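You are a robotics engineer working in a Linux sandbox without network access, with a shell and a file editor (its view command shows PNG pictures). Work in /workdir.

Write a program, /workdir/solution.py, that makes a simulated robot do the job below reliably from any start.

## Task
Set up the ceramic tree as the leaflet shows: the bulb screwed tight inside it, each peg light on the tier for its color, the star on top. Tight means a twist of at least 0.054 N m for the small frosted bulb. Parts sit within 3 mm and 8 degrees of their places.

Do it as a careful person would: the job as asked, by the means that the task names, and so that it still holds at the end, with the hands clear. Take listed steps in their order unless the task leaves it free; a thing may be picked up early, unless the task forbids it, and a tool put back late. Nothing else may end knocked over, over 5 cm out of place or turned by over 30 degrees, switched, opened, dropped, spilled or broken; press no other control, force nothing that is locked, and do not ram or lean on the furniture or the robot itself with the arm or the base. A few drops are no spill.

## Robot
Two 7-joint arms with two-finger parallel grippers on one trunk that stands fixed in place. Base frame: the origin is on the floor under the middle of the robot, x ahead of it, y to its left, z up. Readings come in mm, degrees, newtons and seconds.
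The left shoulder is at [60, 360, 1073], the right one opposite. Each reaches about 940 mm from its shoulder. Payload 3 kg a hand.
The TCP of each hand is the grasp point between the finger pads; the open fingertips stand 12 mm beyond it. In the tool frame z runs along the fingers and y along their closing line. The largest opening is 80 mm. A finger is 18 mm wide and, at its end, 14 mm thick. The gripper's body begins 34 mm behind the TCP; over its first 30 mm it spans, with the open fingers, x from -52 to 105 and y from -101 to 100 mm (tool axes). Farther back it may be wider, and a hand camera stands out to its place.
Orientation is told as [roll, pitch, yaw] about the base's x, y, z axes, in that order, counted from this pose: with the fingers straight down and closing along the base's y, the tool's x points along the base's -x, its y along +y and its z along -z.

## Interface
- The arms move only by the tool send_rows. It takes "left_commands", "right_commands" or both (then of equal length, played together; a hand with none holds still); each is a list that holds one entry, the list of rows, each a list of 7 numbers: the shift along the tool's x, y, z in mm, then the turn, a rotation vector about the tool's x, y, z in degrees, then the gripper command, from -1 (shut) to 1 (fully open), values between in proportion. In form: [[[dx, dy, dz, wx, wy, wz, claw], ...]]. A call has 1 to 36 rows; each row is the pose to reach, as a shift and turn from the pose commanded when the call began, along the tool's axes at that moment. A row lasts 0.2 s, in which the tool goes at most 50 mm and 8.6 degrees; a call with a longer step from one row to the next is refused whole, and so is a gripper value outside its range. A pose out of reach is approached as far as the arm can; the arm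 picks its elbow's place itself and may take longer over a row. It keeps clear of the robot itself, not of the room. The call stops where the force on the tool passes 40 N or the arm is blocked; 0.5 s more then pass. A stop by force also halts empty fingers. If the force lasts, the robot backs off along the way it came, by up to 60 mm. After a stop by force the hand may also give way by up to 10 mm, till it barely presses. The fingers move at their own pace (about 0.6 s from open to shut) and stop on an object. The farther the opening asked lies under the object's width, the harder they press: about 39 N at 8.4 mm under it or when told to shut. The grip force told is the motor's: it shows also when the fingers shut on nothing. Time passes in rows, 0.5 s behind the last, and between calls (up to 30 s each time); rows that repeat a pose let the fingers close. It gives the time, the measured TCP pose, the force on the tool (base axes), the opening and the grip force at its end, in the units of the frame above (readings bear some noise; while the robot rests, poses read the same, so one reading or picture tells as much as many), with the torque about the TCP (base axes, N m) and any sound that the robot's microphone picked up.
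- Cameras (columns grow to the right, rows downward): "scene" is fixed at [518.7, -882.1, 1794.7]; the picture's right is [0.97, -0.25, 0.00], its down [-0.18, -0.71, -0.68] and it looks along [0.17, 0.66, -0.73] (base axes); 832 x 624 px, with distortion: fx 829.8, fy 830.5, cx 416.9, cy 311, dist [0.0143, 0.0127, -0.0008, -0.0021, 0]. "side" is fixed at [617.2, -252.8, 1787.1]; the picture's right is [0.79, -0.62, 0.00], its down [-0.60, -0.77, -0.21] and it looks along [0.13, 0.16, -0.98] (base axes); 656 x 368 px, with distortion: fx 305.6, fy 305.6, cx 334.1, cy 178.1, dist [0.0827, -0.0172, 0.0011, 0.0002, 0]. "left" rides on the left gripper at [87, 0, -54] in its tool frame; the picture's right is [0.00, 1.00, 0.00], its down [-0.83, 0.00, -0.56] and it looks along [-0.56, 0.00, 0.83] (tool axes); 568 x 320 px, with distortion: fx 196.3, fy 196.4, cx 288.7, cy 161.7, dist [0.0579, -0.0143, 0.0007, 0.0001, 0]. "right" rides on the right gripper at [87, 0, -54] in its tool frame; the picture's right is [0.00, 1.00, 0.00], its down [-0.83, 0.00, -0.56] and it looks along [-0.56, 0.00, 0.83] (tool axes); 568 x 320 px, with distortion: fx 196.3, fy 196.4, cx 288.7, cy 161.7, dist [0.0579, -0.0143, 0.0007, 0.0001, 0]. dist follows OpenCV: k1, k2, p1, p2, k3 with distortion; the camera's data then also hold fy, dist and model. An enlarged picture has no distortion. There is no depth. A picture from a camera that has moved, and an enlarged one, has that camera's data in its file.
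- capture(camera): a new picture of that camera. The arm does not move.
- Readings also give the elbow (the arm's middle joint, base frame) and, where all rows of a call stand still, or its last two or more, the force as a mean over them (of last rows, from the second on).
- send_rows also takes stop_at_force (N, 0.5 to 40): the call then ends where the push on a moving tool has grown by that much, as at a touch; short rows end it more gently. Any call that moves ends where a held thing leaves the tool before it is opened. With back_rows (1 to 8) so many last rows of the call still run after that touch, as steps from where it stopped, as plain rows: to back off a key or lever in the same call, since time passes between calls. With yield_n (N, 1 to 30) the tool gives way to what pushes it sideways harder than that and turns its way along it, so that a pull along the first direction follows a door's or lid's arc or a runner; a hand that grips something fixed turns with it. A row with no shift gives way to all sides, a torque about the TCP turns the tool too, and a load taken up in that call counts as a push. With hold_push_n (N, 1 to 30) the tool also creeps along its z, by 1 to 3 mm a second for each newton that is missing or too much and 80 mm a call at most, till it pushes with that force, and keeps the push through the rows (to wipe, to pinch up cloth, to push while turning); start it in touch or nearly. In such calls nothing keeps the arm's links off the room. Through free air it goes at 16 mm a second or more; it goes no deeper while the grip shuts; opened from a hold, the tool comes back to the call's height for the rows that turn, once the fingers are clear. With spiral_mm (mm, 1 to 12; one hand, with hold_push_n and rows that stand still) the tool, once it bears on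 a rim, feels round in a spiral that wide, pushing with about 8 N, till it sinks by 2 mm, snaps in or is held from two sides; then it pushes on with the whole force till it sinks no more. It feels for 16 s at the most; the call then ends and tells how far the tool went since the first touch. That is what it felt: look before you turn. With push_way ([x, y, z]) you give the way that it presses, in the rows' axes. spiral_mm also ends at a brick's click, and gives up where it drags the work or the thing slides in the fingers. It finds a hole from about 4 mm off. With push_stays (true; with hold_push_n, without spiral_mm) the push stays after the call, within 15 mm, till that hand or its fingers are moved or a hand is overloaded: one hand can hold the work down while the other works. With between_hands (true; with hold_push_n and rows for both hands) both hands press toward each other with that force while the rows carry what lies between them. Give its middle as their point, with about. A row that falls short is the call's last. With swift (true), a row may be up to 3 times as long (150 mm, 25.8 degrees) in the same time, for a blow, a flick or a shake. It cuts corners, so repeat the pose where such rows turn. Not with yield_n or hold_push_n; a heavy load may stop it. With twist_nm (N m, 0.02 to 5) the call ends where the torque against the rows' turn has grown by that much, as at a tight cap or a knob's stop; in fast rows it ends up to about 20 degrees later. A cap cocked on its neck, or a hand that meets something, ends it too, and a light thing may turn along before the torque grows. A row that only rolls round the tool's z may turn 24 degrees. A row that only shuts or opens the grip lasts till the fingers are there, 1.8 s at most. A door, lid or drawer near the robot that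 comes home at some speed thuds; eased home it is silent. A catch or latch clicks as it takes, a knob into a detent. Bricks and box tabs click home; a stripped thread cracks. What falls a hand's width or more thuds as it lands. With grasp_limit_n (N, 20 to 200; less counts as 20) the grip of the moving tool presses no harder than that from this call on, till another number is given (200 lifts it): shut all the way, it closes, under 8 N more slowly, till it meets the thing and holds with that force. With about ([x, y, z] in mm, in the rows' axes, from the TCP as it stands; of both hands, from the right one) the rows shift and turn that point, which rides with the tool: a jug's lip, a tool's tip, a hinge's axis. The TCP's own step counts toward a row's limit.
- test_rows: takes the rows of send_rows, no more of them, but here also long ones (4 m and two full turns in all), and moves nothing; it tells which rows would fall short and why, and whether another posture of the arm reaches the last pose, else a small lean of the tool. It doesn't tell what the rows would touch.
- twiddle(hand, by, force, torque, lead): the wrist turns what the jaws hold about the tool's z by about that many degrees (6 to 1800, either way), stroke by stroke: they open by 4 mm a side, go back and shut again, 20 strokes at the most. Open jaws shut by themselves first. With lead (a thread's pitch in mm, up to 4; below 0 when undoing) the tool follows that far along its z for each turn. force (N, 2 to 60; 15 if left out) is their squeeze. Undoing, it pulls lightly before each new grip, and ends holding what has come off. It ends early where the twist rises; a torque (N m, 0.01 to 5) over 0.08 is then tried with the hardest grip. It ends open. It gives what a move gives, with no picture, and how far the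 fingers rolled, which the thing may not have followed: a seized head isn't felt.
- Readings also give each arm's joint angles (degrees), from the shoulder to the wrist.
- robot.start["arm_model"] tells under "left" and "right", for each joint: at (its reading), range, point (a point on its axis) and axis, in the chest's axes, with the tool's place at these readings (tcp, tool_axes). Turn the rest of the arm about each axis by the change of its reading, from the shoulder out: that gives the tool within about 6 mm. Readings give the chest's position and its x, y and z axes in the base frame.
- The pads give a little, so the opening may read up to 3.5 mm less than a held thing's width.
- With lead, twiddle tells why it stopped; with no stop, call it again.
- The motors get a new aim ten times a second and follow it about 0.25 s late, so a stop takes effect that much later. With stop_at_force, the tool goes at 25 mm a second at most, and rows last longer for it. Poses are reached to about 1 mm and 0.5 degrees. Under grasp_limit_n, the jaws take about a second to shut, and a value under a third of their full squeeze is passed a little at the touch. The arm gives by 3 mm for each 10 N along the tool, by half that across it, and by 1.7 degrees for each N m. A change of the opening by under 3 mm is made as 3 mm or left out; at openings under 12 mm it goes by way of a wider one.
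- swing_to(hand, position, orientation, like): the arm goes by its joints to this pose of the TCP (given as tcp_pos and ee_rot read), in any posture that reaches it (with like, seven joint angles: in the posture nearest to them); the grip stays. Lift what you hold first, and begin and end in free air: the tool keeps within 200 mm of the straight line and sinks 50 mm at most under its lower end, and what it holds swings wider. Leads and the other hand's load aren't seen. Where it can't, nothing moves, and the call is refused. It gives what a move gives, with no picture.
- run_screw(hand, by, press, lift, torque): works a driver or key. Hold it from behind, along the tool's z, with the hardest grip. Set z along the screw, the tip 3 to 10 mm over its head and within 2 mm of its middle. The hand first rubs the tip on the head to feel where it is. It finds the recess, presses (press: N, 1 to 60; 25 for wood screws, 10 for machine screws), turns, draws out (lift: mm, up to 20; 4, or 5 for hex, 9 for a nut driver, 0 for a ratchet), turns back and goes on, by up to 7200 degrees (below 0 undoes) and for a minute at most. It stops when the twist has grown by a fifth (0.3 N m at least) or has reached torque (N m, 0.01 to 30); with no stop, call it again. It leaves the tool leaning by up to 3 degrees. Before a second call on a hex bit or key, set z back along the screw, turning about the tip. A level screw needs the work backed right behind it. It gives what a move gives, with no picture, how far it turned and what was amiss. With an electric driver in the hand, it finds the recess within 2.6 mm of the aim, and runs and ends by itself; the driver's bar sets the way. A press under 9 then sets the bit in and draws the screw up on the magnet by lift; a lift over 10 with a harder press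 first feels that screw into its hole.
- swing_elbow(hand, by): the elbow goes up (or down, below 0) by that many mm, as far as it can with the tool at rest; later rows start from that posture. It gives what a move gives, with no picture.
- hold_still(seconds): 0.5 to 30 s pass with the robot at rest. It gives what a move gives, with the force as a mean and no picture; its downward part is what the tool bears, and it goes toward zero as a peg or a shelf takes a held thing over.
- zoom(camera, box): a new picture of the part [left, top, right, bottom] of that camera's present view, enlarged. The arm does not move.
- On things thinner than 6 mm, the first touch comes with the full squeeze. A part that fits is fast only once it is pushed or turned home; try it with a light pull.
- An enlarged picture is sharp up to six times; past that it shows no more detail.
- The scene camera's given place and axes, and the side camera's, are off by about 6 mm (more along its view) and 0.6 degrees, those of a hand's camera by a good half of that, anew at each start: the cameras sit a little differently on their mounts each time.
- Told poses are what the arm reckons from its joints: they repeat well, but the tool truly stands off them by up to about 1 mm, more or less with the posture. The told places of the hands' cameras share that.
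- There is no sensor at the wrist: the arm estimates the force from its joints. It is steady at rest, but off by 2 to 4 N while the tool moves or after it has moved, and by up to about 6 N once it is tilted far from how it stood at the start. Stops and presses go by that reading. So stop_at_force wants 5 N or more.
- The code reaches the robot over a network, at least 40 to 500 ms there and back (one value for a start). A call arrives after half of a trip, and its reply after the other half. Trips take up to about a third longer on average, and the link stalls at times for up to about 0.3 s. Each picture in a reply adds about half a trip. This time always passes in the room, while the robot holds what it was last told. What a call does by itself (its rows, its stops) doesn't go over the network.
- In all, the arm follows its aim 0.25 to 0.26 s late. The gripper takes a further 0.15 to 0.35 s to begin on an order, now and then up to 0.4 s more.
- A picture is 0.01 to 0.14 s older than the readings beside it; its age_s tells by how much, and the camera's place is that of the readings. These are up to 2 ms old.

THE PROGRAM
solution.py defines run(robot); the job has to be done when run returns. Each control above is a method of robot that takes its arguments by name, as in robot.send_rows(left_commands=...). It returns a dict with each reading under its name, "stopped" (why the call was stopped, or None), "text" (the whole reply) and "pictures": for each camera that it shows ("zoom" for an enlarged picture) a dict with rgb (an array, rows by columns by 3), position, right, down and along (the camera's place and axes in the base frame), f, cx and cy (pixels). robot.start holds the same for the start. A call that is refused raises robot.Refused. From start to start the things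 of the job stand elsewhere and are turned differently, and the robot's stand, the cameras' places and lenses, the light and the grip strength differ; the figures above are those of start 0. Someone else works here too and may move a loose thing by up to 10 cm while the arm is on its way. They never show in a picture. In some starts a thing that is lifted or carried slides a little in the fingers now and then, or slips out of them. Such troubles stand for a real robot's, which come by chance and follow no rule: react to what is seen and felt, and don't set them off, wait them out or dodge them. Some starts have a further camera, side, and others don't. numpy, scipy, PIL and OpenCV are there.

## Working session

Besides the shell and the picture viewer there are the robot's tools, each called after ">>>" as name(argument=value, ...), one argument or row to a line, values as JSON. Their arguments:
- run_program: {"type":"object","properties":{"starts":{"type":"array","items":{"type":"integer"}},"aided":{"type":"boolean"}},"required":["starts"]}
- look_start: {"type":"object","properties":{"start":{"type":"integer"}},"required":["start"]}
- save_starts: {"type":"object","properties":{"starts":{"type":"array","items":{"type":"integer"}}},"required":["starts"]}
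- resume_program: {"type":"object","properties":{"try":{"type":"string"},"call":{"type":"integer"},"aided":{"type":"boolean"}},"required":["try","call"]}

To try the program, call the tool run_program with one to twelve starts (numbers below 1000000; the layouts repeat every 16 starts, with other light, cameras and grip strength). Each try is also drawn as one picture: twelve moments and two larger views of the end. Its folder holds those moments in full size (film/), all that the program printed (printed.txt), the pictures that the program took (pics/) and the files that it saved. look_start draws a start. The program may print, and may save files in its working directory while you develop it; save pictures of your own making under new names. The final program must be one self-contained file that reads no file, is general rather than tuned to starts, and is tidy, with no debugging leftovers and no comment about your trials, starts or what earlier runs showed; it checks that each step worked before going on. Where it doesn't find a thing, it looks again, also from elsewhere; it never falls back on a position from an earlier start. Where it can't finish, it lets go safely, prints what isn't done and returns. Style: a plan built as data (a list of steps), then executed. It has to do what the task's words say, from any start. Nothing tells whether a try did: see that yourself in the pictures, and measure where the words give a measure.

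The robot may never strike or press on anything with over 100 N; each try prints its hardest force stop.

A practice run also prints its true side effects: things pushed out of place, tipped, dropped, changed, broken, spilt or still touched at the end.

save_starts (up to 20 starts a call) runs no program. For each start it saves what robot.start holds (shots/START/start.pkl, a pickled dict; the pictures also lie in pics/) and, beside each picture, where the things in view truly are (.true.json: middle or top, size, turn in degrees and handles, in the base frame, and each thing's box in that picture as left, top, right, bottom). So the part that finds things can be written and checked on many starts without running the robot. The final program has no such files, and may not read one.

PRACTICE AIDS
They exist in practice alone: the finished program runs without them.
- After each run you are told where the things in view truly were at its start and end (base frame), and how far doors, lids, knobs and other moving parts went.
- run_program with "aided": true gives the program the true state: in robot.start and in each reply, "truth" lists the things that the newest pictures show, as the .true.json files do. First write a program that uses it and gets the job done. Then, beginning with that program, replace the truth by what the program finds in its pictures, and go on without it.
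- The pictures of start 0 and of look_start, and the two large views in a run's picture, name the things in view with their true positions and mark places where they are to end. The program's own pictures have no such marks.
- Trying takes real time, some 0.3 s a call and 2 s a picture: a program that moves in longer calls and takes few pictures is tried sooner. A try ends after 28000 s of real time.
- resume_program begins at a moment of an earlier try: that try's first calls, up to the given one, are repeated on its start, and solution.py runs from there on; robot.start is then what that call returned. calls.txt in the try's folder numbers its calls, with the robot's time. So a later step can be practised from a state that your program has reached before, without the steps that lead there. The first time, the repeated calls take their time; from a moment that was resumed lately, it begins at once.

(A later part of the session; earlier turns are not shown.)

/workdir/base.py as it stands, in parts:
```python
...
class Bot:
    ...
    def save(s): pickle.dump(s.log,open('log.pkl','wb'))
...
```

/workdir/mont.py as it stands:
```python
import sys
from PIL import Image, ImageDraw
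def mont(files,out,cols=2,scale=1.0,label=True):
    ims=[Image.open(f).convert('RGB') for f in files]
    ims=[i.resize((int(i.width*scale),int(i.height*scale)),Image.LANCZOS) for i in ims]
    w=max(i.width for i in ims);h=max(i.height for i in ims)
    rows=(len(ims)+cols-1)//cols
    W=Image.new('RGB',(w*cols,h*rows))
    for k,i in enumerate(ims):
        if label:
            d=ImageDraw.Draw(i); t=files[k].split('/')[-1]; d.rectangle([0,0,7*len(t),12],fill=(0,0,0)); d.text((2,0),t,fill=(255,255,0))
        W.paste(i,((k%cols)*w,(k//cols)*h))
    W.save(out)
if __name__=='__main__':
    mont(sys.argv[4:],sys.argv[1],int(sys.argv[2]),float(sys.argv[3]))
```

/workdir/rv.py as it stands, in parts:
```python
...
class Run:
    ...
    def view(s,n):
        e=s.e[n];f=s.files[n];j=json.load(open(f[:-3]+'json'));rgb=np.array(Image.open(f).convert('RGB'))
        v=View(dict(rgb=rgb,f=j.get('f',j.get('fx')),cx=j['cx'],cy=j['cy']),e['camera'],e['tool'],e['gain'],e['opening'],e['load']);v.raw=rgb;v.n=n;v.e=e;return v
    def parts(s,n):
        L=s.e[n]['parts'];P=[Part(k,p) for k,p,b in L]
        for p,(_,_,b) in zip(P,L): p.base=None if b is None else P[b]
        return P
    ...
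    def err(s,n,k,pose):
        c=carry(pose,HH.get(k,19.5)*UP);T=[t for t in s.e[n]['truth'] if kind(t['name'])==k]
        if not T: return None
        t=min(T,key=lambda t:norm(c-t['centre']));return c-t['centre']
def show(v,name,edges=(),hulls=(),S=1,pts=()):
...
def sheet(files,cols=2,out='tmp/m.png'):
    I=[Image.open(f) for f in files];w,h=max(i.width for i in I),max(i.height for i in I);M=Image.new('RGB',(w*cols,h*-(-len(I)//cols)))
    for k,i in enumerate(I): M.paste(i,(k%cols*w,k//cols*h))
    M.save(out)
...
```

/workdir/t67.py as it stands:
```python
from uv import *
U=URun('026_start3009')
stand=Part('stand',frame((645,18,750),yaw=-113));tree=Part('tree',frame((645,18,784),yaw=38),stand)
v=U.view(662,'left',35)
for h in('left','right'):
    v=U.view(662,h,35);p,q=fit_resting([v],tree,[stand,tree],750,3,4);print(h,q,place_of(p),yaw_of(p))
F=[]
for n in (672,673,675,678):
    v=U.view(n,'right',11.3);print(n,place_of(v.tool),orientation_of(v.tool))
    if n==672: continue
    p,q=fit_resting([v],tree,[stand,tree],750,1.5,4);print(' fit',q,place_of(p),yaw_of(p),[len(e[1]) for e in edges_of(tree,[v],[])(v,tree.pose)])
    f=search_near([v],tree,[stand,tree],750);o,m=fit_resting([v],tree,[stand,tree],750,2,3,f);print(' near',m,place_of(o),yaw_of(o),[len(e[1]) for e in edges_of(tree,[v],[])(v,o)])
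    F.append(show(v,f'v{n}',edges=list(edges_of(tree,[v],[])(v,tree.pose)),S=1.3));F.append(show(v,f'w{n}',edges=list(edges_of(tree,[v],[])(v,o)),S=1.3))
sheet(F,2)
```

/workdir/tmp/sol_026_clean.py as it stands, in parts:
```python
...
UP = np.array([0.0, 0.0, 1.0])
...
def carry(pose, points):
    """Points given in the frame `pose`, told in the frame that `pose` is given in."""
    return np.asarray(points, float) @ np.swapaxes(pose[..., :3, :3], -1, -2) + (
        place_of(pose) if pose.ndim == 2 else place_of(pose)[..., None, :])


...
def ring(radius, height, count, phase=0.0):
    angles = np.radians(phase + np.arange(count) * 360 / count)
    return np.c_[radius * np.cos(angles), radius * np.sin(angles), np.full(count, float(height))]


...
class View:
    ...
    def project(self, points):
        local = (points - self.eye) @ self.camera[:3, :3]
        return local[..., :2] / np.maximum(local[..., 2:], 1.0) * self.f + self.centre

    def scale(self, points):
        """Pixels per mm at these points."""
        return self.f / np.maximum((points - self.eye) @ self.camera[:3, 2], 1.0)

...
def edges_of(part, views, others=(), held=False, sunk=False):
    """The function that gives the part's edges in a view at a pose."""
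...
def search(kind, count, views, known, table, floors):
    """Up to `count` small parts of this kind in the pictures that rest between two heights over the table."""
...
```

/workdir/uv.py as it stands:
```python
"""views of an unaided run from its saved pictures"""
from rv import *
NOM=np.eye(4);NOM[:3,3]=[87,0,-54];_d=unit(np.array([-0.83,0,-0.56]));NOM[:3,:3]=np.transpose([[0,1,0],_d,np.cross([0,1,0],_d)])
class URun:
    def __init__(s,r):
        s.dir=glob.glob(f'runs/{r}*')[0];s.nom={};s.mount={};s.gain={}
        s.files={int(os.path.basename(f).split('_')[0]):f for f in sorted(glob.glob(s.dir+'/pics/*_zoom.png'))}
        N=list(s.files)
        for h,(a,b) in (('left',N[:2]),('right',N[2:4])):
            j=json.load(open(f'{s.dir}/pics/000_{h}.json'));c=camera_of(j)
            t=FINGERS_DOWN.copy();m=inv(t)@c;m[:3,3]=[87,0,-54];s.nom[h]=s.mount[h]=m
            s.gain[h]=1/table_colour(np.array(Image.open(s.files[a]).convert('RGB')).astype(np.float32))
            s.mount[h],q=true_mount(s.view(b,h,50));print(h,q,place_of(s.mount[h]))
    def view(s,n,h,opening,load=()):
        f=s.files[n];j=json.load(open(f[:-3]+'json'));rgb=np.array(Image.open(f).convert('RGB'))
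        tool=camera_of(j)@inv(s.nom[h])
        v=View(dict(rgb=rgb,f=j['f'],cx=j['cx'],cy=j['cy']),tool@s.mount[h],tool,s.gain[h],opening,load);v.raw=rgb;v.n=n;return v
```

```bash
cd /workdir && cat lg.sh; W=210 ./lg.sh 027_start3004 405 432; grep -hE "TROUBLE" runs/02[1347]_*/dbg.txt | sed -E 's/^\[[^]]*\] TROUBLE//; s/:[0-9]+//g' | sort | uniq -c | sort -rn
```

```text
#!/bin/bash
awk -v a=$2 -v b=$3 '{n=substr($0,2,4)+0} n>=a&&n<=b' runs/$1*/dbg.txt | grep -v "^\[.*\]       [a-z]* \[.*tilt [0-9]* " | grep -v "      miss" | cut -c1-${W:-200}
[ 405  776.1] MOVE left star seat up [617.8 297.1 801.4] [   0.  -15. -110.] -> [ 769.2   84.5 1008.5] [ -0.  -14.8 -14.2] cost 0.45 skew 0.0 w 8
[ 406  781.5]      send_rows l [625.1 316.7 879.2] [   0.   -15.2 -109.9] w 23.8 F [-1.2  0.7 -0.9] Tz 0.11 J [  24   23  -24  118   32   50 -131] E [ 252  311 1333]   
[ 407  781.5]   fit locate star [407] q 0.98 moved [ 0.7  0.3 -1.2] turn [0.  0.  0.4] ERR [-0.5 -0.6 -0.3] tilt 0.0/0 yaw 70.4/-110.0
[ 408  783.5]      send_rows l [620.8 303.3 824.6] [  -0.1  -15.2 -109.4] w 23.8 F [ 0.5 -0.5 -0.8] Tz 0.06 J [  22   29  -20  119   36   44 -133] E [ 276  301 1311]   
[ 409  783.5]   fit locate star [407, 409] q 0.95 moved [0.2 0.5 0.5] turn [ 0.  0. -0.] ERR [-0.3 -0.2  0.2] tilt 0.0/0 yaw 70.4/-110.0
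[ 410  785.8]      send_rows l [618.2 297.6 801.1] [  -0.1  -15.2 -109.4] w 23.8 F [0.7 0.8 0.1] Tz 0.1 J [  22   32  -18  119   38   41 -135] E [ 286  297 1300]   
[ 411  788.3]      send_rows l [618.3 297.6 801.1] [  -0.1  -15.2 -109.4] w 7.6 F [0.7 0.7 0.1] Tz 0.1 J [  22   32  -18  119   38   41 -135] E [ 286  297 1300] {'grasp_limit_n': 20}  
[ 412  790.7]      send_rows l [618.1 297.4 841.3] [  -0.1  -15.2 -109.4] w 7.6 F [ 1.4  0.4 -1. ] Tz 0.11 J [  24   27  -21  120   35   45 -132] E [ 265  300 1320]   
[ 413  796.1]      send_rows l [ 759.3   87.2 1085.8] [ -0.3 -15.  -13.9] w 7.6 F [ 1.2  0.1 -0.9] Tz 0.01 J [ 51  34 -39  80  23  58  -4] E [ 245  215 1299]   
[ 414  796.1]   fit check_load star [414] q 0.77 moved [-0.5 -0.1  1.6] turn [ 0.4  2.7 -0. ] ERR [-0.9  0.5  0.5] tilt 3.0/0 yaw 165.7/-14.0
[ 415  796.1]   fit locate tree [415] q 0.87 moved [ 1.6 -0.3 -1.2] turn [ 0.  -0.1 -0.4] ERR [ 1.4  2.3 -0.9] tilt 0.1/0 yaw -14.6/-15.0
[ 416  798.8]      send_rows l [ 770.6   83.6 1021.2] [  0.3 -17.9 -14.5] w 7.6 F [ 1.1 -1.1 -1.8] Tz 0.21 J [ 51  38 -38  85  27  48  -7] E [ 255  201 1281]   
[ 417  798.8]   fit check_load star [417] q 0.86 moved [ 0.1 -0.  -0.3] turn [-0.   0.1 -0.2] ERR [-1.  -0.2  0.5] tilt 0.2/3 yaw 165.1/-14.0
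[ 417  798.8]   fit locate tree [415, 417] q 0.86 moved [-0.   0.1  0.3] turn [-0.  -0.   0.1] ERR [ 1.4  2.3 -0.6] tilt 0.0/0 yaw -14.6/-15.0
[ 418  800.3]      send_rows l [ 770.5   83.5 1021.3] [  0.3 -17.9 -14.5] w 7.6 F [ 1.1 -1.2 -1.7] Tz 0.21 J [ 51  38 -38  85  27  48  -7] E [ 255  201 1281]   
[ 419  802.3]      send_rows l [ 770.7   83.8 1019.7] [  0.2 -18.3 -14.5] w 7.6 F [-1.8 -1.   8.7] Tz 0.06 J [ 51  38 -38  85  27  47  -7] E [ 254  201 1282]   
[ 420  802.3]   fit height_over star [420] q 0.86 moved [ 0.2 -0.  -0.6] turn [-0.5 -1.9  0.1] ERR [-0.4 -0.1  0.4] tilt 2.2/3 yaw 165.2/-14.0
[ 420  802.3]   fit height_over tree [420] q 0.00 moved [0. 0. 0.] turn [0. 0. 0.] ERR [ 1.4  2.3 -0.6] tilt 0.0/0 yaw -14.6/-15.0
[ 420  802.3]    HEIGHT_OVER 12.312
[ 421  803.7]      send_rows l [ 770.8   84.5 1021.8] [  0.2 -18.1 -14. ] w 7.6 F [-1.3  0.5 -0.5] Tz 0.1 J [ 51  38 -38  85  26  48  -6] E [ 254  201 1282]   
[ 422  803.7]   fit check_load star [422] q 0.85 moved [ 0.1 -0.  -0.2] turn [-0.3 -0.9  0.1] ERR [-0.6 -0.4  0.9] tilt 1.0/3 yaw 165.7/-14.0
[ 422  803.7]   fit locate tree [422] q 0.00 moved [0.  0.  1.2] turn [-0. -0.  0.] ERR [1.4 2.4 0.6] tilt 0.0/0 yaw -14.6/-15.0
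[ 422  803.7]   fit locate tree [422] q 0.77 moved [14.8 -1.3  4.6] turn [ -1.8  -6.3 -10.4] ERR [14.2  1.8  3.8] tilt 6.5/0 yaw -25.0/-15.0
[ 423  805.7]      send_rows l [ 768.3   89.3 1026.4] [  0.6 -23.9 -24.8] w 7.6 F [ 1.2 -2.  -2.3] Tz 0.16 J [ 49  33 -34  92  29  38 -21] E [ 247  216 1299]   
[ 424  807.9]      send_rows l [ 768.7   89.5 1019.8] [  0.5 -24.  -24.8] w 7.6 F [-1.8  1.4  4.2] Tz 0.05 J [ 48  34 -33  92  30  37 -21] E [ 248  216 1298]   
[ 425  807.9]   fit height_over star [425] q 0.88 moved [ 0.3 -0.  -0.6] turn [-0.9 -1.9  0.5] ERR [-0.3  0.2  0.4] tilt 8.9/9 yaw 155.5/-25.0
[ 425  807.9]   fit height_over tree [425] q 0.00 moved [0. 0. 0.] turn [0. 0. 0.] ERR [14.2  1.8  3.8] tilt 6.5/0 yaw -25.0/-15.0
[ 425  807.9]    HEIGHT_OVER 8.702
[ 426  809.5]      send_rows l [ 768.8   89.7 1025.9] [  0.6 -23.8 -24.8] w 7.6 F [ 0.1 -0.1 -1.5] Tz 0.11 J [ 50  34 -35  92  31  39 -22] E [ 246  213 1298]   
[ 427  809.5]   fit check_load star [427] q 0.86 moved [ 0.2 -0.1 -0.5] turn [-0.7 -1.6  0.1] ERR [-0.3 -0.6  0.5] tilt 8.4/9 yaw 155.1/-25.0
[ 427  809.5]   fit locate tree [427] q 0.00 moved [ 0.   0.  -3.4] turn [ 2.3  6.1 -0. ] ERR [16.2  1.1  0.6] tilt 0.0/0 yaw -25.0/-15.0
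[ 427  809.5]   fit locate tree [427] q 0.47 moved [20.  -9.6  2.3] turn [  3.2   5.8 -18.3] ERR [36.3 -8.5  6.3] tilt 0.1/0 yaw -43.3/-15.0
[ 427  809.5] TROUBLE run:2226 | <lambda>:2204 | mount:2103 | <genexpr>:2103 | transfer:1988 | place:1996 | insert:1921 | locate:1800 the tree part is not where it was
[ 428  815.4]      send_rows l [ 758.4   87.2 1082.7] [  0.4 -18.  -14.7] w 7.6 F [ 0.   1.5 -1.8] Tz 0.14 J [ 53  33 -41  84  23  53  -5] E [ 237  213 1305]   
[ 429  820.0]      send_rows l [640.3 159.2 827. ] [ -0.3 -15.3 -19.2] w 7.6 F [-0.4 -1.3 -1.1] Tz 0.13 J [ 47  33 -25 121  42  17 -30] E [ 245  211 1297]   
[ 430  821.2]      send_rows l [640.4 159.3 827. ] [ -0.3 -15.3 -19.2] w 7.6 F [-0.4 -1.3 -1. ] Tz 0.15 J [ 47  33 -25 121  42  17 -30] E [ 245  211 1297]   
[ 431  826.0]      send_rows l [640.3 159.2 789.2] [ -0.4 -15.3 -19.2] w 7.6 F [2.  0.3 2.3] Tz 0.11 J [ 43  38 -20 119  45  14 -34] E [ 266  207 1276] {'stop_at_force': 7}  
[ 432  828.3]      send_rows l [640.3 159.3 789.2] [ -0.3 -15.2 -19.2] w 23.8 F [ 2.5  0.7 -1. ] Tz 0.16 J [ 43  38 -20 119  45  14 -33] E [ 266  207 1276]   
      9  run | <lambda> | mount | clear the red part can't be picked up
      3  run | examine | locate the bulb part is not where it was
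      3  run | <lambda> | mount | <genexpr> | transfer | place | insert | bring_over | travel | move | move the red part slipped out of the fingers
      2  run | mount_tree | free | <genexpr> | park | transfer | pick | reach_for | move | move the right arm was held up
      2  run | <lambda> | mount | <genexpr> | transfer | place | insert | locate the tree part is not where it was
      2  run | <lambda> | mount | <genexpr> | transfer | pick | reach_for | locate the red part is not where it was
      1  run | mount_tree | <genexpr> | park | transfer | pick | reach_for | move | move the right arm was held up
      1  run | examine | locate the red part is not where it was
      1  run | bring_stand | free | <genexpr> | park | transfer | place | set_down | bring_over | travel | move | move the yellow part slipped out of the fingers
      1  run | <lambda> | mount | <genexpr> | transfer | place | insert | bring_over | travel | move | move the yellow part slipped out of the fingers
      1  run | <lambda> | mount | <genexpr> | transfer | place | insert | bring_over | travel | move | move the blue part slipped out of the fingers
      1  run | <lambda> | mount | <genexpr> | transfer | place | confirm the star part is not in its seat
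      1  run | <lambda> | mount | <genexpr> | transfer | place | confirm the red part is not in its seat
      1  run | <lambda> | mount | <genexpr> | transfer | pick | reach_for | move | move the right arm was held up
      1  run | <lambda> | mount | <genexpr> | transfer | pick | move | move the yellow part slipped out of the fingers
      1  run | <lambda> | mount | <genexpr> | transfer | pick | move | move the red part slipped out of the fingers
      1  run | <lambda> | mount | <genexpr> | transfer | pick | move | move the blue part slipped out of the fingers
```

```bash
cd /workdir && cat rv.py | head -60; sed -n 140,290p src/a_geometry.py
```

```text
"""offline replay of views saved by dbg.py"""
import sys,time,pickle,glob,json,os
exec(''.join(open(f).read() for f in sorted(glob.glob('src/*.py'))))
from PIL import Image,ImageDraw
from mont import mont
np.set_printoptions(precision=1,suppress=True,linewidth=190)
def kind(n):
    k=[c for c in('red','yellow','blue','stand','star','bulb') if c in n];return k[0] if k else 'tree'
HH={'stand':24,'tree':98.5,'star':29.5,'bulb':26.5}
class Run:
    def __init__(s,r):
        s.dir=glob.glob(f'runs/{r}*')[0] if not os.path.isdir(f'runs/{r}') else f'runs/{r}';s.d=pickle.load(open(s.dir+'/dbg.pkl','rb'));s.e={e['n']:e for e in s.d['views']}
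        s.files=dict(zip(s.e,sorted(glob.glob(s.dir+'/pics/*_zoom.png'),key=lambda f:int(os.path.basename(f).split('_')[0]))))
    def view(s,n):
        e=s.e[n];f=s.files[n];j=json.load(open(f[:-3]+'json'));rgb=np.array(Image.open(f).convert('RGB'))
        v=View(dict(rgb=rgb,f=j.get('f',j.get('fx')),cx=j['cx'],cy=j['cy']),e['camera'],e['tool'],e['gain'],e['opening'],e['load']);v.raw=rgb;v.n=n;v.e=e;return v
    def parts(s,n):
        L=s.e[n]['parts'];P=[Part(k,p) for k,p,b in L]
        for p,(_,_,b) in zip(P,L): p.base=None if b is None else P[b]
        return P
    def ground(s):
        g=Ground.__new__(Ground);g.__dict__.update(s.d['ground']);B=[]
        for b in g.boards: x=Board.__new__(Board);x.__dict__.update(b);B.append(x)
        g.boards=B;return g
    def err(s,n,k,pose):
        c=carry(pose,HH.get(k,19.5)*UP);T=[t for t in s.e[n]['truth'] if kind(t['name'])==k]
        if not T: return None
        t=min(T,key=lambda t:norm(c-t['centre']));return c-t['centre']
def show(v,name,edges=(),hulls=(),S=1,pts=()):
    im=Image.fromarray(v.raw);im=im.resize((int(im.width*S),int(im.height*S)),Image.LANCZOS);d=ImageDraw.Draw(im)
    for c,P,n in edges:
        for p in v.project(P): d.point(tuple((p+.5)*S),fill=(255,0,255))
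    for P in hulls:
        H=cv2.convexHull(v.project(P).astype(np.float32))[:,0];d.polygon([tuple((p+.5)*S) for p in H],outline=(0,255,255))
    for P in pts:
        p=(v.project(np.array(P))+.5)*S;d.ellipse([*(p-1.5),*(p+1.5)],fill=(0,255,0))
    d.text((3,3),str(v.n),fill=(255,255,0));im.save(f'tmp/{name}.png');return f'tmp/{name}.png'
def sheet(files,cols=2,out='tmp/m.png'):
    I=[Image.open(f) for f in files];w,h=max(i.width for i in I),max(i.height for i in I);M=Image.new('RGB',(w*cols,h*-(-len(I)//cols)))
    for k,i in enumerate(I): M.paste(i,(k%cols*w,k//cols*h))
    M.save(out)
if __name__=='__main__':
    R=Run(sys.argv[1]);N=list(map(int,sys.argv[2].split(',')));S=float(sys.argv[3]) if len(sys.argv)>3 else 1
    sheet([show(R.view(n),f'v{n}',S=S,hulls=hulls_of([p for p in R.parts(n) if p.kind in sys.argv[4].split(',')]) if len(sys.argv)>4 else ()) for n in N],2 if S>.6 else 3)


# ------------------------------------------------------------------------------------------------ the kit

@dataclass
class Shape:
    """A part in its own frame: the origin is at its foot, z runs up its axis."""
    pieces: list    # (colour, points of a convex piece): what it looks like
    cores: list     # (colour, balls inside it): what to search for
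    balls: np.ndarray   # balls that fill it: what to keep clear of
    middle: float   # the height of its thickest place
    lookalikes: tuple = ()      # turns after which it looks much the same from afar


@dataclass
class Tier:
    """A white star-shaped rim of the tree with the holes that stand on its tips."""
    colour: str
    holes: int
    tips: int
    phase: float
    tip_radius: float
    notch_radius: float
    height: float
    hole_radius: float
    hole_height: float

    def rim(self, angles):
        """The line where the green glaze meets the white rim."""
        from_tip = np.abs(wrapped(angles - self.phase, 360 / self.tips)) * self.tips / 180
        share = np.interp(from_tip, np.linspace(0, 1, 6), [1, 0.78, 0.49, 0.232, 0.058, 0])
        radius = self.notch_radius + share * (self.tip_radius - self.notch_radius)
        turn = np.radians(angles)
        return np.c_[radius * np.cos(turn), radius * np.sin(turn), np.full(len(turn), self.height)]

    def mouths(self):
        return ring(self.hole_radius, self.hole_height, self.holes, self.phase)


TIERS = [
    Tier("red", 5, 10, 54, 83.6, 66.9, 28.4, 78.2, 38.4),
    Tier("yellow", 4, 8, 45, 63.7, 50.9, 74.3, 58.0, 84.1),
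    Tier("blue", 3, 6, 30, 44.8, 35.7, 118.2, 39.1, 128.0),
    Tier("star", 1, 6, 30, 25.7, 21.5, 159.2, 0.0, 196.7),
]
PEG_COLOURS = ("red", "yellow", "blue")
BIG_PARTS = ("stand", "tree")
STEM = 11.0             # how deep a peg or the star sinks into its hole
TREE_SEAT = 34.0        # the tree's foot above the stand's
RIM_TOP, SOCKET_TOP = 42.5, 48.0
BULB_LOOSE = 42.0       # the bulb's foot above the stand's before and after it is screwed in
BULB_HOME = 34.0
BULB_LEAD = 2.6
BULB_TWIST = 0.054
STAND_DOTS = ring(55.3, 20.5, 12)
BOARD_LOW, BOARD_HIGH = 9.0, 22.0


def peg_shape(colour):
    balls = ball_row((2.4, 2.4), (6, 2.4), (9.5, 2.4), (15, 5.6), (18, 5.9), (22, 5.8), (26, 5.0), (30, 4.2),
                     (34, 2.6), (37.5, 1.4))
    stem = lathe((0, 1.4), (1, 2.4), (11, 2.4))
    body = lathe((11, 4.9), (14, 5.8), (22, 5.9), (30.5, 4.3), (39, 0.9))
    return Shape([(colour, stem), (colour, body)], [(colour, balls[1:9] * [1, 1, 1, 0.85])], balls, 19.0,
                 (frame(39 * UP, roll=180),))


def bulb_shape():
    base = ball_row((5, 5), (8.5, 5.7), (12, 5.7))
    glass = ball_row((20, 7), (26, 10), (31, 11), (36, 10.7), (42, 8), (48, 5))
    pieces = [("brass", lathe((0, 0.8), (0.7, 2.6), (2.2, 4.3), (4.3, 5.5), (15.7, 5.5))),
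              ("white", lathe((16, 5.7), (25, 10.9), (37, 11), (52, 4.6), (53, 3.1)))]
    cores = [("white", glass * [1, 1, 1, 0.7]), ("brass", base * [1, 1, 1, 0.6])]
    return Shape(pieces, cores, np.vstack([base, glass]), 31.0)


def star_shape():
    middle, side = 37.2 * UP, np.array([0, 1, 0])
    tips, notches = ring(21, 0, 5, 90)[:, [0, 2, 1]], ring(10, 0, 5, 54)[:, [0, 2, 1]]
    pieces = []
    for k, tip in enumerate(tips):
        arm = np.array([tip, tip * 0.93, notches[k], notches[(k + 1) % 5], [0, 0, 0]])
        half = np.outer([3.2, 3.75, 3.75, 3.75, 3.75], side)
        pieces.append(("yellow", middle + np.vstack([arm + half, arm - half])))
    pieces += [("yellow", lathe(*profile)) for profile in
               ([(0, 1.4), (1, 2.4), (11, 2.4)], [(11, 6), (14, 6)], [(14, 4), (28, 4)])]
    inner = balls_at(middle + np.vstack([tips * 0.3, tips * 0.6]), 4.0)
    balls = np.vstack([inner, balls_at(middle + tips * 0.85, 4.0), ball_row((5, 2.4), (13, 6), (20, 4), (26, 4))])
    cores = [("yellow", np.vstack([ball_row((37.2, 4)), inner]) * [1, 1, 1, 0.7])]
    return Shape(pieces, cores, balls, 37.2, [frame(middle, pitch=72 * k) @ frame(-middle) for k in range(1, 5)])


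def stand_shape():
    pieces = [("black", lathe((34, 11), (SOCKET_TOP, 11))), ("white", lathe((0, 66), (12, 66), (RIM_TOP, 44.5)))]
    balls = [ball_ring(*row) for row in
             ((59, 7, 7), (42, 9, 9), (24, 9, 9), (6, 9, 9), (50, 18, 8),
             (41.2, 31, 4), (41.2, 39, 3.5), (31, 27, 7), (19, 27, 7), (6, 43, 5))]
    return Shape(pieces, [], np.vstack(balls), 41.0)


def tree_shape():
    pieces, balls = [], []
    for tier, above in zip(TIERS, [66.0, 110.0, 152.0, 185.0]):
        rim = tier.rim(tier.phase + np.arange(tier.tips * 8) * 45 / tier.tips)
        skirt = rim * [1.05, 1.05, 1] - 7 * UP
        pieces.append(("green", np.vstack([rim, skirt, ring(tier.notch_radius / 2, above, 12)])))
        balls.append(balls_at(rim - 4 * UP, 4.5))
        balls += [balls_at(rim[::2] * [share, share, 1] + rise * UP, 6.0) for share, rise in ((0.8, 4), (0.62, 15))]
        if tier.hole_radius:
            balls += [balls_at(tier.mouths() - sink * UP, 6.5) for sink in (5, 9)]
    pieces += [("green", lathe((0, 36.5), (25, 36.5))), ("green", lathe((184, 9), (197, 9)))]
    balls += [ball_ring(30, 8, 7), ball_ring(5, 193, 4), ball_row((187, 9))]
    return Shape(pieces, [], np.vstack(balls), 80.0)


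SHAPES = {**{colour: peg_shape(colour) for colour in PEG_COLOURS},
          "bulb": bulb_shape(), "star": star_shape(), "stand": stand_shape(), "tree": tree_shape()}


@dataclass(eq=False)
class Part:
    kind: str
    pose: np.ndarray
    base: "Part" = None     # the part that it has been set into
    examined: bool = False  # whether it was looked at closely where it is now
    past: tuple = ()        # the places that it was picked up from

    @property
    def shape(self):
        return SHAPES[self.kind]

    @property
    def middle(self):
        return carry(self.pose, self.shape.middle * UP)

    @property
    def upright(self):
        return tilt_of(self.pose) < 12

    def balls(self):
        return balls_at(carry(self.pose, self.shape.balls[:, :3]), self.shape.balls[:, 3])

    def lowest(self):
        return lowest_point(self.pose, self.shape.balls)

    def hulls(self):
        return [carry(self.pose, points) for _, points in self.shape.pieces]


def hulls_of(parts):
    return [hull for part in parts for hull in part.hulls()]
```

```bash
cd /workdir && cat > t68.py <<'E'
from rv import *
R=Run('027_start3004');F=[]
for n in (414,415,417,420):
    v=R.view(n);P=R.parts(n+1 if n+1 in R.e else n);t=[p for p in P if p.kind=='tree'][0]
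    E=list(edges_of(t,[v],P)(v,t.pose));print(n,[len(e[1]) for e in E],v.eye,R.err(n,'tree',t.pose))
    F.append(show(v,f'v{n}',edges=E,S=1.2,pts=carry(t.pose,ring(9,196.7,16))))
sheet(F,2)
E
python3 t68.py; grep -E "fit (locate|sits_well) tree" runs/027_start3004/dbg.txt | tail -22 | cut -c1-150
```

```text
414 [0, 0, 0, 0] [ 662.4  114.2 1114.5] [-0.2  2.6  0.3]
415 [20, 0, 0, 0] [ 662.4  114.2 1114.5] [-0.2  2.6  0.3]
417 [0, 0, 0, 0] [ 672.5  111.4 1044.8] [ 1.4  2.3 -0.9]
420 [0, 0, 0, 0] [ 672.5  111.8 1042.6] [ 1.4  2.3 -0.6]
[ 315  630.0]   fit locate tree [315] q 0.95 moved [-0.9  0.6 -0.3] turn [-0.2  0.   0.5] ERR [-1.7  1.8  0.7] tilt 0.1/0 yaw 45.9/45.0
[ 317  632.9]   fit locate tree [315, 317] q 0.94 moved [-0.  -0.  -0.6] turn [-0.1  0.   0.1] ERR [-1.7  1.8  0.1] tilt 0.1/0 yaw 45.9/45.0
[ 335  659.1]   fit locate tree [335] q 0.97 moved [0.4 0.6 0.4] turn [ 0.2 -0.1 -0.1] ERR [-1.4  2.3  0.2] tilt 0.1/0 yaw 45.9/45.0
[ 337  662.0]   fit locate tree [335, 337] q 0.99 moved [ 0.  -0.1 -0.1] turn [-0.   0.1 -0.1] ERR [-1.3  2.3  0.2] tilt 0.1/0 yaw 45.7/45.0
[ 357  699.3]   fit locate tree [357] q 0.94 moved [ 0.4 -1.5  0. ] turn [-0.  -0.1 -0.4] ERR [-0.9  0.7  0.2] tilt 0.1/0 yaw 45.4/45.0
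[ 359  702.2]   fit locate tree [357, 359] q 0.88 moved [ 0.  -0.2  0.1] turn [-0.1 -0.  -0.1] ERR [-0.9  0.5  0.3] tilt 0.0/0 yaw 45.3/45.0
[ 369  715.8]   fit locate tree [369] q 0.99 moved [-0.7  0.3  0.6] turn [0.  0.1 0.2] ERR [-1.6  0.8  0.9] tilt 0.1/0 yaw 45.5/45.0
[ 371  717.8]   fit locate tree [369, 371] q 0.99 moved [-0.   0.1  0.2] turn [-0. -0. -0.] ERR [-1.6  0.9  1.1] tilt 0.1/0 yaw 45.4/45.0
[ 382  735.7]   fit sits_well tree [382] q 0.98 moved [ 0.3  0.4 -0.5] turn [0.2 0.  0.3] ERR [0.5 1.4 0.6] tilt 0.2/0 yaw -14.8/-15.0
[ 382  735.7]   fit locate tree [382] q 0.99 moved [ 0.3  0.6 -0.2] turn [0.1 0.  0.3] ERR [0.6 1.5 0.9] tilt 0.1/0 yaw -14.8/-15.0
[ 394  759.0]   fit locate tree [394] q 0.96 moved [-0.9  0.8 -0.6] turn [-0.1  0.1  0.5] ERR [-0.3  2.4  0.4] tilt 0.1/0 yaw -14.3/-15.0
[ 396  761.8]   fit locate tree [394, 396] q 0.98 moved [ 0.1  0.2 -0.1] turn [-0.   0.1  0.1] ERR [-0.2  2.6  0.3] tilt 0.2/0 yaw -14.2/-15.0
[ 415  796.1]   fit locate tree [415] q 0.87 moved [ 1.6 -0.3 -1.2] turn [ 0.  -0.1 -0.4] ERR [ 1.4  2.3 -0.9] tilt 0.1/0 yaw -14.6/-15.0
[ 417  798.8]   fit locate tree [415, 417] q 0.86 moved [-0.   0.1  0.3] turn [-0.  -0.   0.1] ERR [ 1.4  2.3 -0.6] tilt 0.0/0 yaw -14.6/-15.0
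[ 422  803.7]   fit locate tree [422] q 0.00 moved [0.  0.  1.2] turn [-0. -0.  0.] ERR [1.4 2.4 0.6] tilt 0.0/0 yaw -14.6/-15.0
[ 422  803.7]   fit locate tree [422] q 0.77 moved [14.8 -1.3  4.6] turn [ -1.8  -6.3 -10.4] ERR [14.2  1.8  3.8] tilt 6.5/0 yaw -25.0/-15.0
[ 427  809.5]   fit locate tree [427] q 0.00 moved [ 0.   0.  -3.4] turn [ 2.3  6.1 -0. ] ERR [16.2  1.1  0.6] tilt 0.0/0 yaw -25.0/-15.0
[ 427  809.5]   fit locate tree [427] q 0.47 moved [20.  -9.6  2.3] turn [  3.2   5.8 -18.3] ERR [36.3 -8.5  6.3] tilt 0.1/0 yaw -43.3/-15.0
[ 460  879.6]   fit locate tree [460] q 0.93 moved [0.9 0.5 1.3] turn [-0.1 -0.3  0. ] ERR [1.3 0.6 1.2] tilt 0.0/0 yaw -15.1/-15.0
[ 462  882.3]   fit locate tree [460, 462] q 0.92 moved [ 0.  -0.1  0.1] turn [ 0.1 -0.  -0.1] ERR [1.3 0.5 1.3] tilt 0.1/0 yaw -15.1/-15.0
[ 475  908.8]   fit locate tree [472] q 0.98 moved [-1.8 -0.  -0.4] turn [-0.1  0.1 -0. ] ERR [-0.4  0.5  0.9] tilt 0.1/0 yaw -15.2/-15.0
[ 475  908.8]   fit locate tree [474] q 0.98 moved [ 0.7  1.2 -0. ] turn [0.1 0.  0.1] ERR [0.3 1.7 0.9] tilt 0.1/0 yaw -15.1/-15.0
```

View /workdir/tmp/m.png

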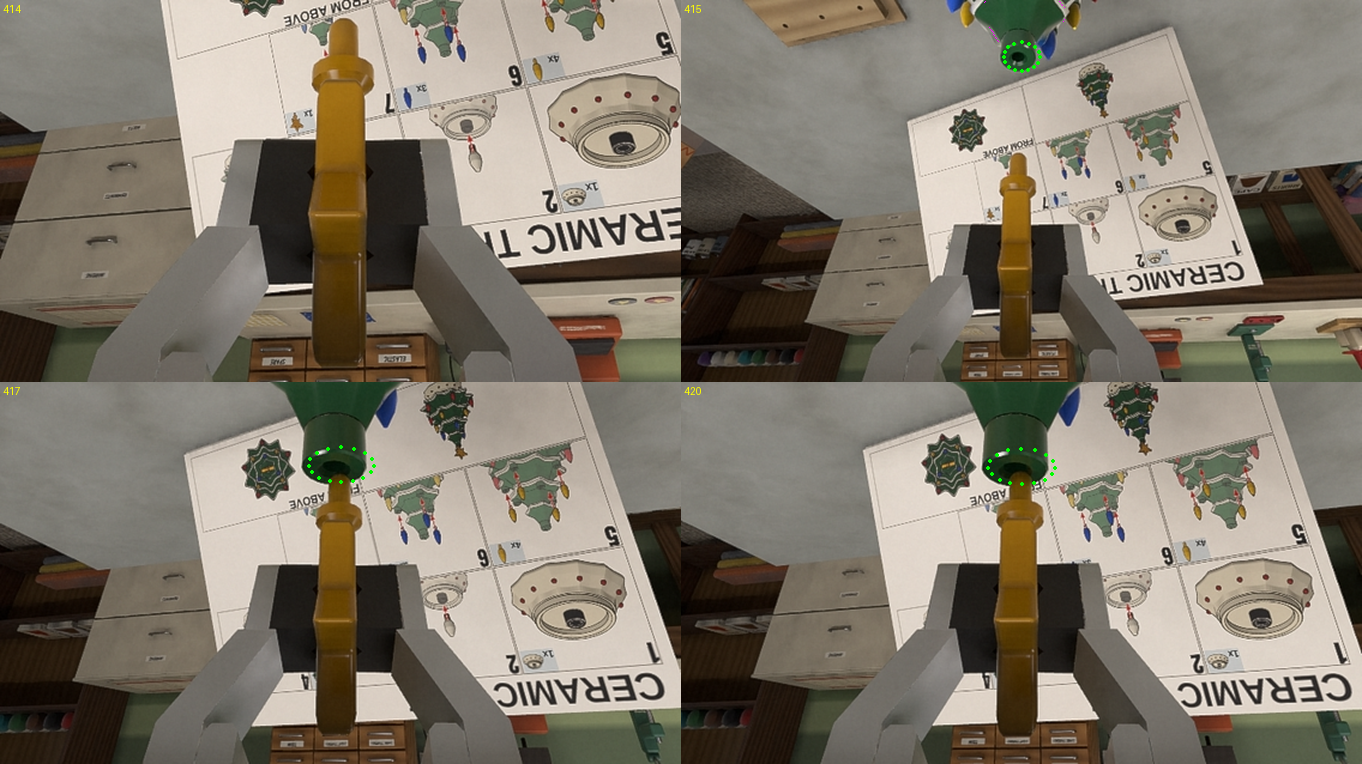

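```bash
cd /workdir && cat > t69.py <<'E'
import glob,re,numpy as np
for f in sorted(glob.glob('runs/02[1-7]_*/dbg.txt')):
    L=open(f).read().split('\n')
    idx=[i for i,l in enumerate(L) if 'MOVE' in l]+[len(L)]
    for i,j in zip(idx,idx[1:]):
        l=L[i]
        if 'star seat' in l:
            S=L[i:j]
            o=re.findall(r'\[(.*?)\]',l)[-1].split()
            T=[(m[1:5],re.search(r'q ([\d.]+)',m).group(1),(re.search(r'ERR \[(.*?)\]',m) or [0,''])[1]) for m in S if 'fit locate tree' in m]
            C=[(re.search(r'ERR \[(.*?)\]',m) or [0,''])[1] for m in S if 'fit check_load' in m]
            H=[m.split()[-1] for m in S if 'HEIGHT_OVER' in m]
            if T: print(f[5:18],T[0][0],l.split('MOVE')[1].split()[3],'lean',o[1],H,'q',T[0][1],T[1][1],'tree',' '.join(T[1][2].split()),'star',' '.join(C[1].split()))
E
python3 t69.py; python3 t67.py
```

```text
021_start2000  577 up lean -0.1 ['5.675'] q 0.88 0.82 tree 0.6 -1.6 0.1 star 1.2 -1.6 -0.4
021_start2001  456 up lean 0.1 ['5.818'] q 0.95 0.73 tree 2.7 -0.2 -2.3 star 1.4 1.4 -0.1
021_start2002  647 up lean -0. ['6.087'] q 0.91 0.90 tree 1.1 -0.5 0.3 star 0.4 0.5 -0.7
021_start2003  446 up lean 0.1 ['4.676'] q 0.87 0.78 tree -0.1 0.1 -0.2 star 0.1 -0.1 -0.6
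021_start2004  441 up lean 0. ['5.307'] q 0.88 0.76 tree 1.2 -0.2 1.3 star 0.2 -0.3 -0.9
021_start2005  466 up lean -15. ['5.388'] q 0.80 0.88 tree 2.4 -3. -2. star 0.9 -0.5 -0.7
021_start2006  482 up lean -14.7 ['5.110'] q 1.00 1.00 tree 0.8 0.9 0.4 star -0.2 2.4 -0.2
021_start2007  438 up lean -0.1 ['9.209', '15.028', '3.561'] q 0.95 0.95 tree 0. -1.3 -0.1 star -0.6 -0.9 -0.9
021_start2008  459 up lean -15.2 ['5.486'] q 0.83 0.97 tree -0.2 -2.6 -0.6 star -0.7 -1.6 0.6
021_start2009  581 up lean -0.1 ['5.061'] q 0.87 0.91 tree 0.7 -0.6 -0.5 star 0.7 -0.4 -0.2
021_start2010  418 up lean -0.1 ['6.303'] q 0.86 0.90 tree 1. -0. -0.1 star 0. 0.9 1.1
021_start2011  438 up lean -0. ['5.541'] q 0.89 0.95 tree 0. -0.9 0.1 star -0. -0.6 -0.3
023_start2012  416 up lean -15.1 ['5.326'] q 0.95 0.96 tree 1.2 0.8 0.6 star 0.8 -1.2 0.2
023_start2013  463 up lean 15. ['6.212'] q 0.93 0.92 tree 0.5 -1. 1.4 star -0.5 -0.3 -0.4
023_start2014  509 up lean -0.3 ['4.932'] q 0.83 0.80 tree 0.5 -0.9 -0.7 star 0. -0.7 -1.
023_start2015  519 up lean 0.1 ['5.913'] q 1.00 0.91 tree 0.2 -2.3 0.2 star -0.9 -1.1 -1.5
023_start2016  547 up lean 0. ['5.324'] q 0.90 0.89 tree -2.1 -0.1 -1.2 star -0.9 -0.1 -0.6
023_start2017  434 up lean 0.1 ['6.095'] q 0.91 0.88 tree 0.8 -1.6 1.2 star -0.3 -0.3 0.8
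023_start2018  546 up lean -0.2 ['5.010'] q 0.93 0.89 tree -1.5 -0.1 -0.8 star -1.6 -1. -1.9
023_start2019  452 up lean -0.1 ['7.685'] q 0.88 0.79 tree -0.5 -0.5 0.9 star 0.3 -0.1 0.1
023_start2020  588 up lean -0.2 ['5.510'] q 0.93 0.85 tree 2.1 -1.2 -1. star 0.6 -0.7 -0.1
023_start2021  468 up lean -15. ['4.836'] q 1.00 1.00 tree 0.9 -0.8 0.3 star 1.3 0.4 0.
023_start2022  482 up lean -15. ['6.156'] q 1.00 1.00 tree 1. -1.2 0.9 star 1.3 0.5 -0.1
023_start2023  435 up lean -0.1 ['5.874'] q 0.90 0.85 tree -0.3 -2. -0.1 star 1. -0.8 -0.7
024_start2024  447 up lean -15. ['5.657'] q 1.00 1.00 tree -2.2 -1.4 -0.1 star -0.5 -0.5 -1.3
024_start2025  520 up lean 0. ['5.823'] q 0.90 0.93 tree 0.9 -0.5 0.7 star 0.2 0.1 0.2
024_start2026  471 up lean -0.2 ['6.015'] q 0.88 0.79 tree -2.2 -0.6 0.9 star 0.2 -0.3 -0.4
024_start2027  465 up lean -15.1 ['4.873'] q 0.62 0.61 tree -5.7 -8. 2.2 star -0.4 -1.4 -0.4
024_start2028  413 up lean -14.9 ['5.425'] q 1.00 1.00 tree 0.3 1.2 0.7 star 0.6 0. -0.8
024_start2029  445 up lean 24.9 ['5.442'] q 0.98 0.95 tree 0.6 -1.3 -0.1 star -0.4 -0.3 -1.6
024_start2030  569 up lean -0.1 ['8.296', '5.349'] q 0.87 0.92 tree -0.4 -1.7 -0.4 star -0.4 -0.8 -0.7
024_start2031  528 up lean -15.2 ['5.440'] q 1.00 1.00 tree 1.3 -0.3 0.3 star 0.1 -0. -0.3
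024_start2032  518 up lean -0. ['6.103'] q 0.95 0.80 tree -1.3 -1.4 0.2 star -0.5 0.3 0.2
024_start2033  446 up lean 0.1 ['5.543'] q 0.98 0.89 tree 1.6 0.5 -0.3 star -0.4 -0.5 -1.2
024_start2036  560 up lean -0.1 ['6.528'] q 0.90 0.81 tree -1.1 -1.1 0. star 0.1 -0.5 -1.2
024_start2037  462 up lean 14.9 ['4.900'] q 0.95 0.93 tree 0.7 -2.3 1. star -0.6 -1.1 -1.1
027_start3002  468 up lean -0. ['6.185'] q 0.93 0.92 tree 0.6 0. -0.3 star 0. -0.3 -1.1
027_start3004  415 up lean -14.8 ['12.312', '8.702'] q 0.87 0.86 tree 1.4 2.3 -0.6 star -1. -0.2 0.5
027_start3004  460 up lean 14.7 ['5.300'] q 0.93 0.92 tree 1.3 0.5 1.3 star 0.4 -0.2 0.
027_start3009  455 up lean 0.1 ['5.171'] q 0.94 0.88 tree 1.4 -0.9 -0. star 0.1 -0.7 -0.6
027_start3011  453 up lean -0.3 ['5.830'] q 0.96 0.88 tree -1.2 -2.5 0.5 star -0.3 -0.7 0.6
left 0.9765625 [ 85.3   1.2 -50.1]
right 1.0 [ 88.4  -3.9 -52.1]
left 0.989899 [648.2  24.  781.6] 37.6644319247182
right 0.99038583 [646.5  18.6 783.3] 37.620410640395924
672 [688.1 -54.4 992.9] [ -0.9 -59.9 114.2]
673 [688.1 -54.5 992.9] [ -0.9 -59.9 114.2]
 fit 0.525037 [644.1  18.9 785.7] 38.03878268094173 [44, 35, 0, 0]
 near 0.57639027 [643.    2.1 785.2] 50.59156051249432 [43, 31, 0, 0]
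675 [647.3 -53.2 934.7] [ -2.5 -65.6  98.8]
 fit 0.6363636 [644.6  17.5 784.8] 36.309445201614764 [22, 0, 0, 0]
 near 0.6461792 [645.8  16.  783.9] 34.413748700485534 [18, 0, 0, 0]
678 [647.1 -53.7 927.7] [ -2.5 -64.3  97.9]
 fit 0.20828766 [643.1  19.9 779.2] 36.94986805741941 [4, 0, 0, 0]
 near 0.27699515 [629.3  26.3 783.4] 34.78787963667663 [13, 0, 0, 0]
```

View /workdir/tmp/m.png

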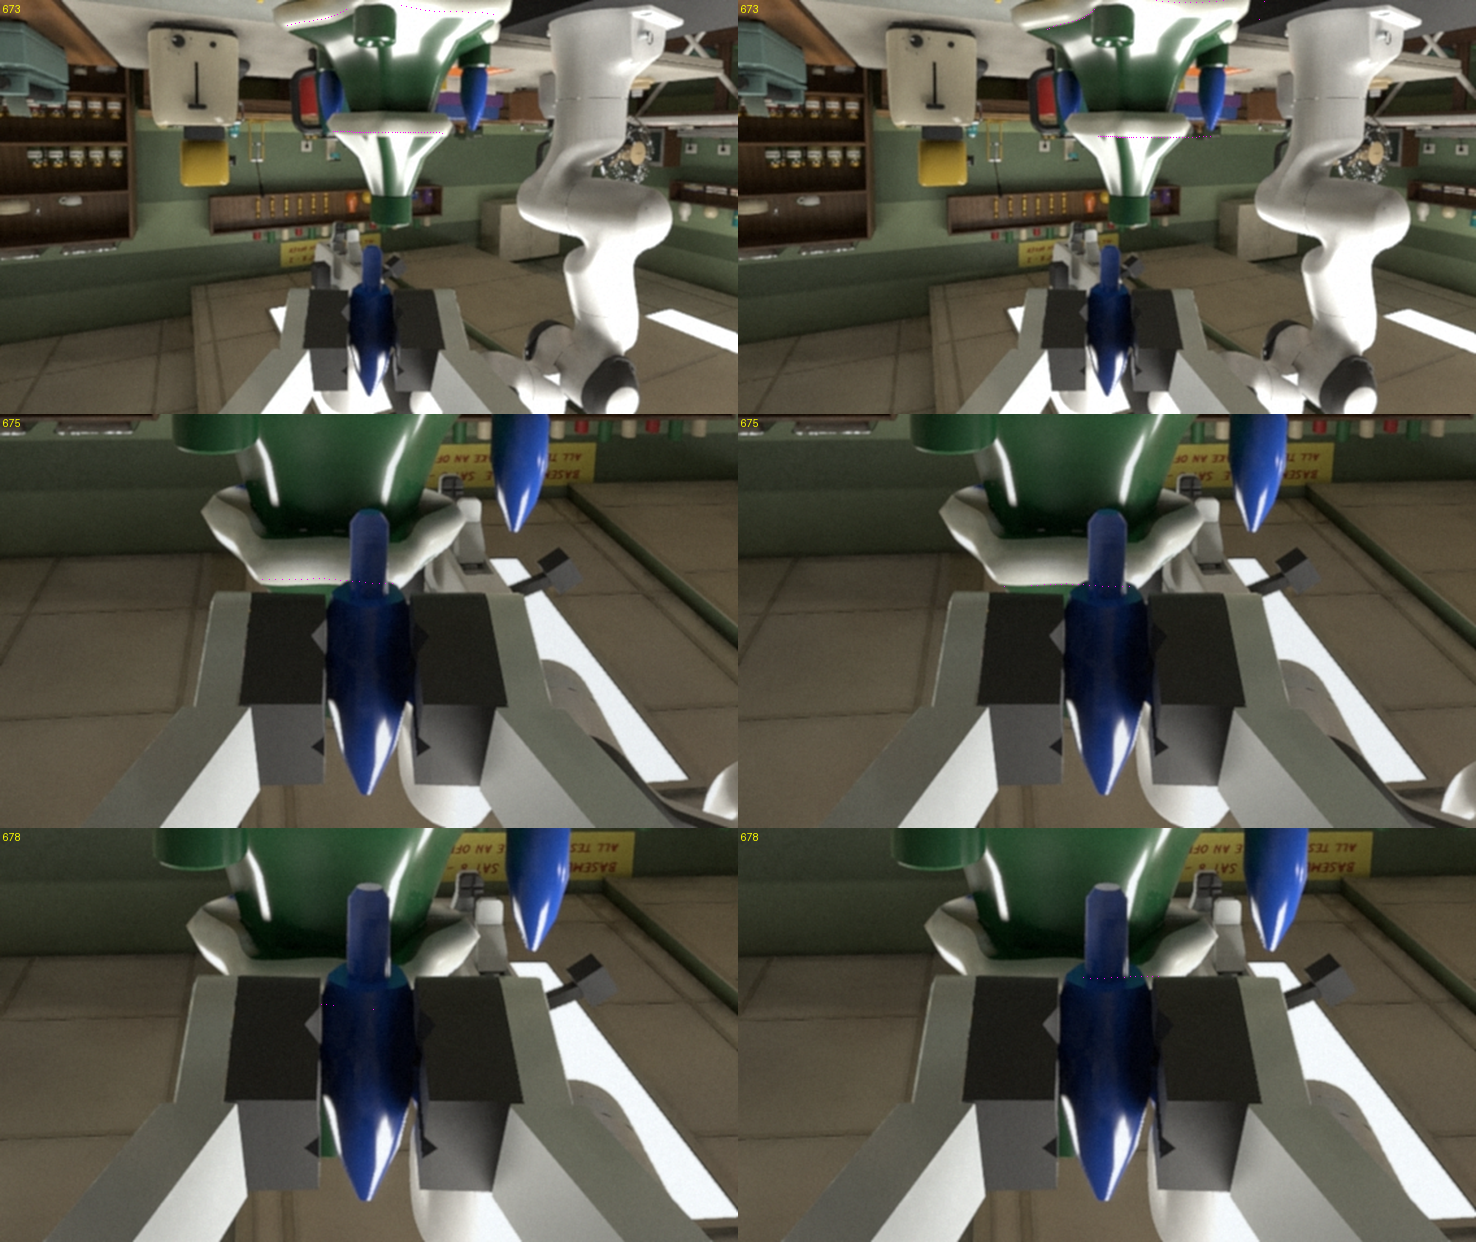

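```bash
cd /workdir && cat > t70.py <<'E'
from rv import *
import re
def star_views(run):
    L=open(f'runs/{run}/dbg.txt').read().split('\n')
    idx=[i for i,l in enumerate(L) if 'MOVE' in l]+[len(L)]
    for i,j in zip(idx,idx[1:]):
        if 'star seat' in L[i]:
            T=[int(m[1:5]) for m in L[i:j] if 'fit locate tree' in m]
            T=list(dict.fromkeys(T))
            if len(T)>1: yield T[:2]
if __name__=='__main__':
  F=[]
  for run in ['021_start2001','021_start2005','023_start2013','024_start2027','024_start2029','027_start3002']:
    R=Run(run)
    for a,b in star_views(run):
        v=R.view(b);P=R.parts(b);t=[p for p in P if p.kind=='tree'][0]
        c=v.project(carry(t.pose,190*UP));h=22*v.scale(carry(t.pose,190*UP))
        im=Image.fromarray(v.raw).resize((460,460),Image.LANCZOS,box=None) if 0 else Image.fromarray(v.raw).crop([int(x) for x in(c[0]-h,c[1]-h,c[0]+h,c[1]+h)]).resize((460,460),Image.LANCZOS)
        im.save(f'tmp/k{len(F)}.png');F.append(f'tmp/k{len(F)}.png')
  sheet(F,3)
E
python3 t70.py
```

```text
(no output)
```

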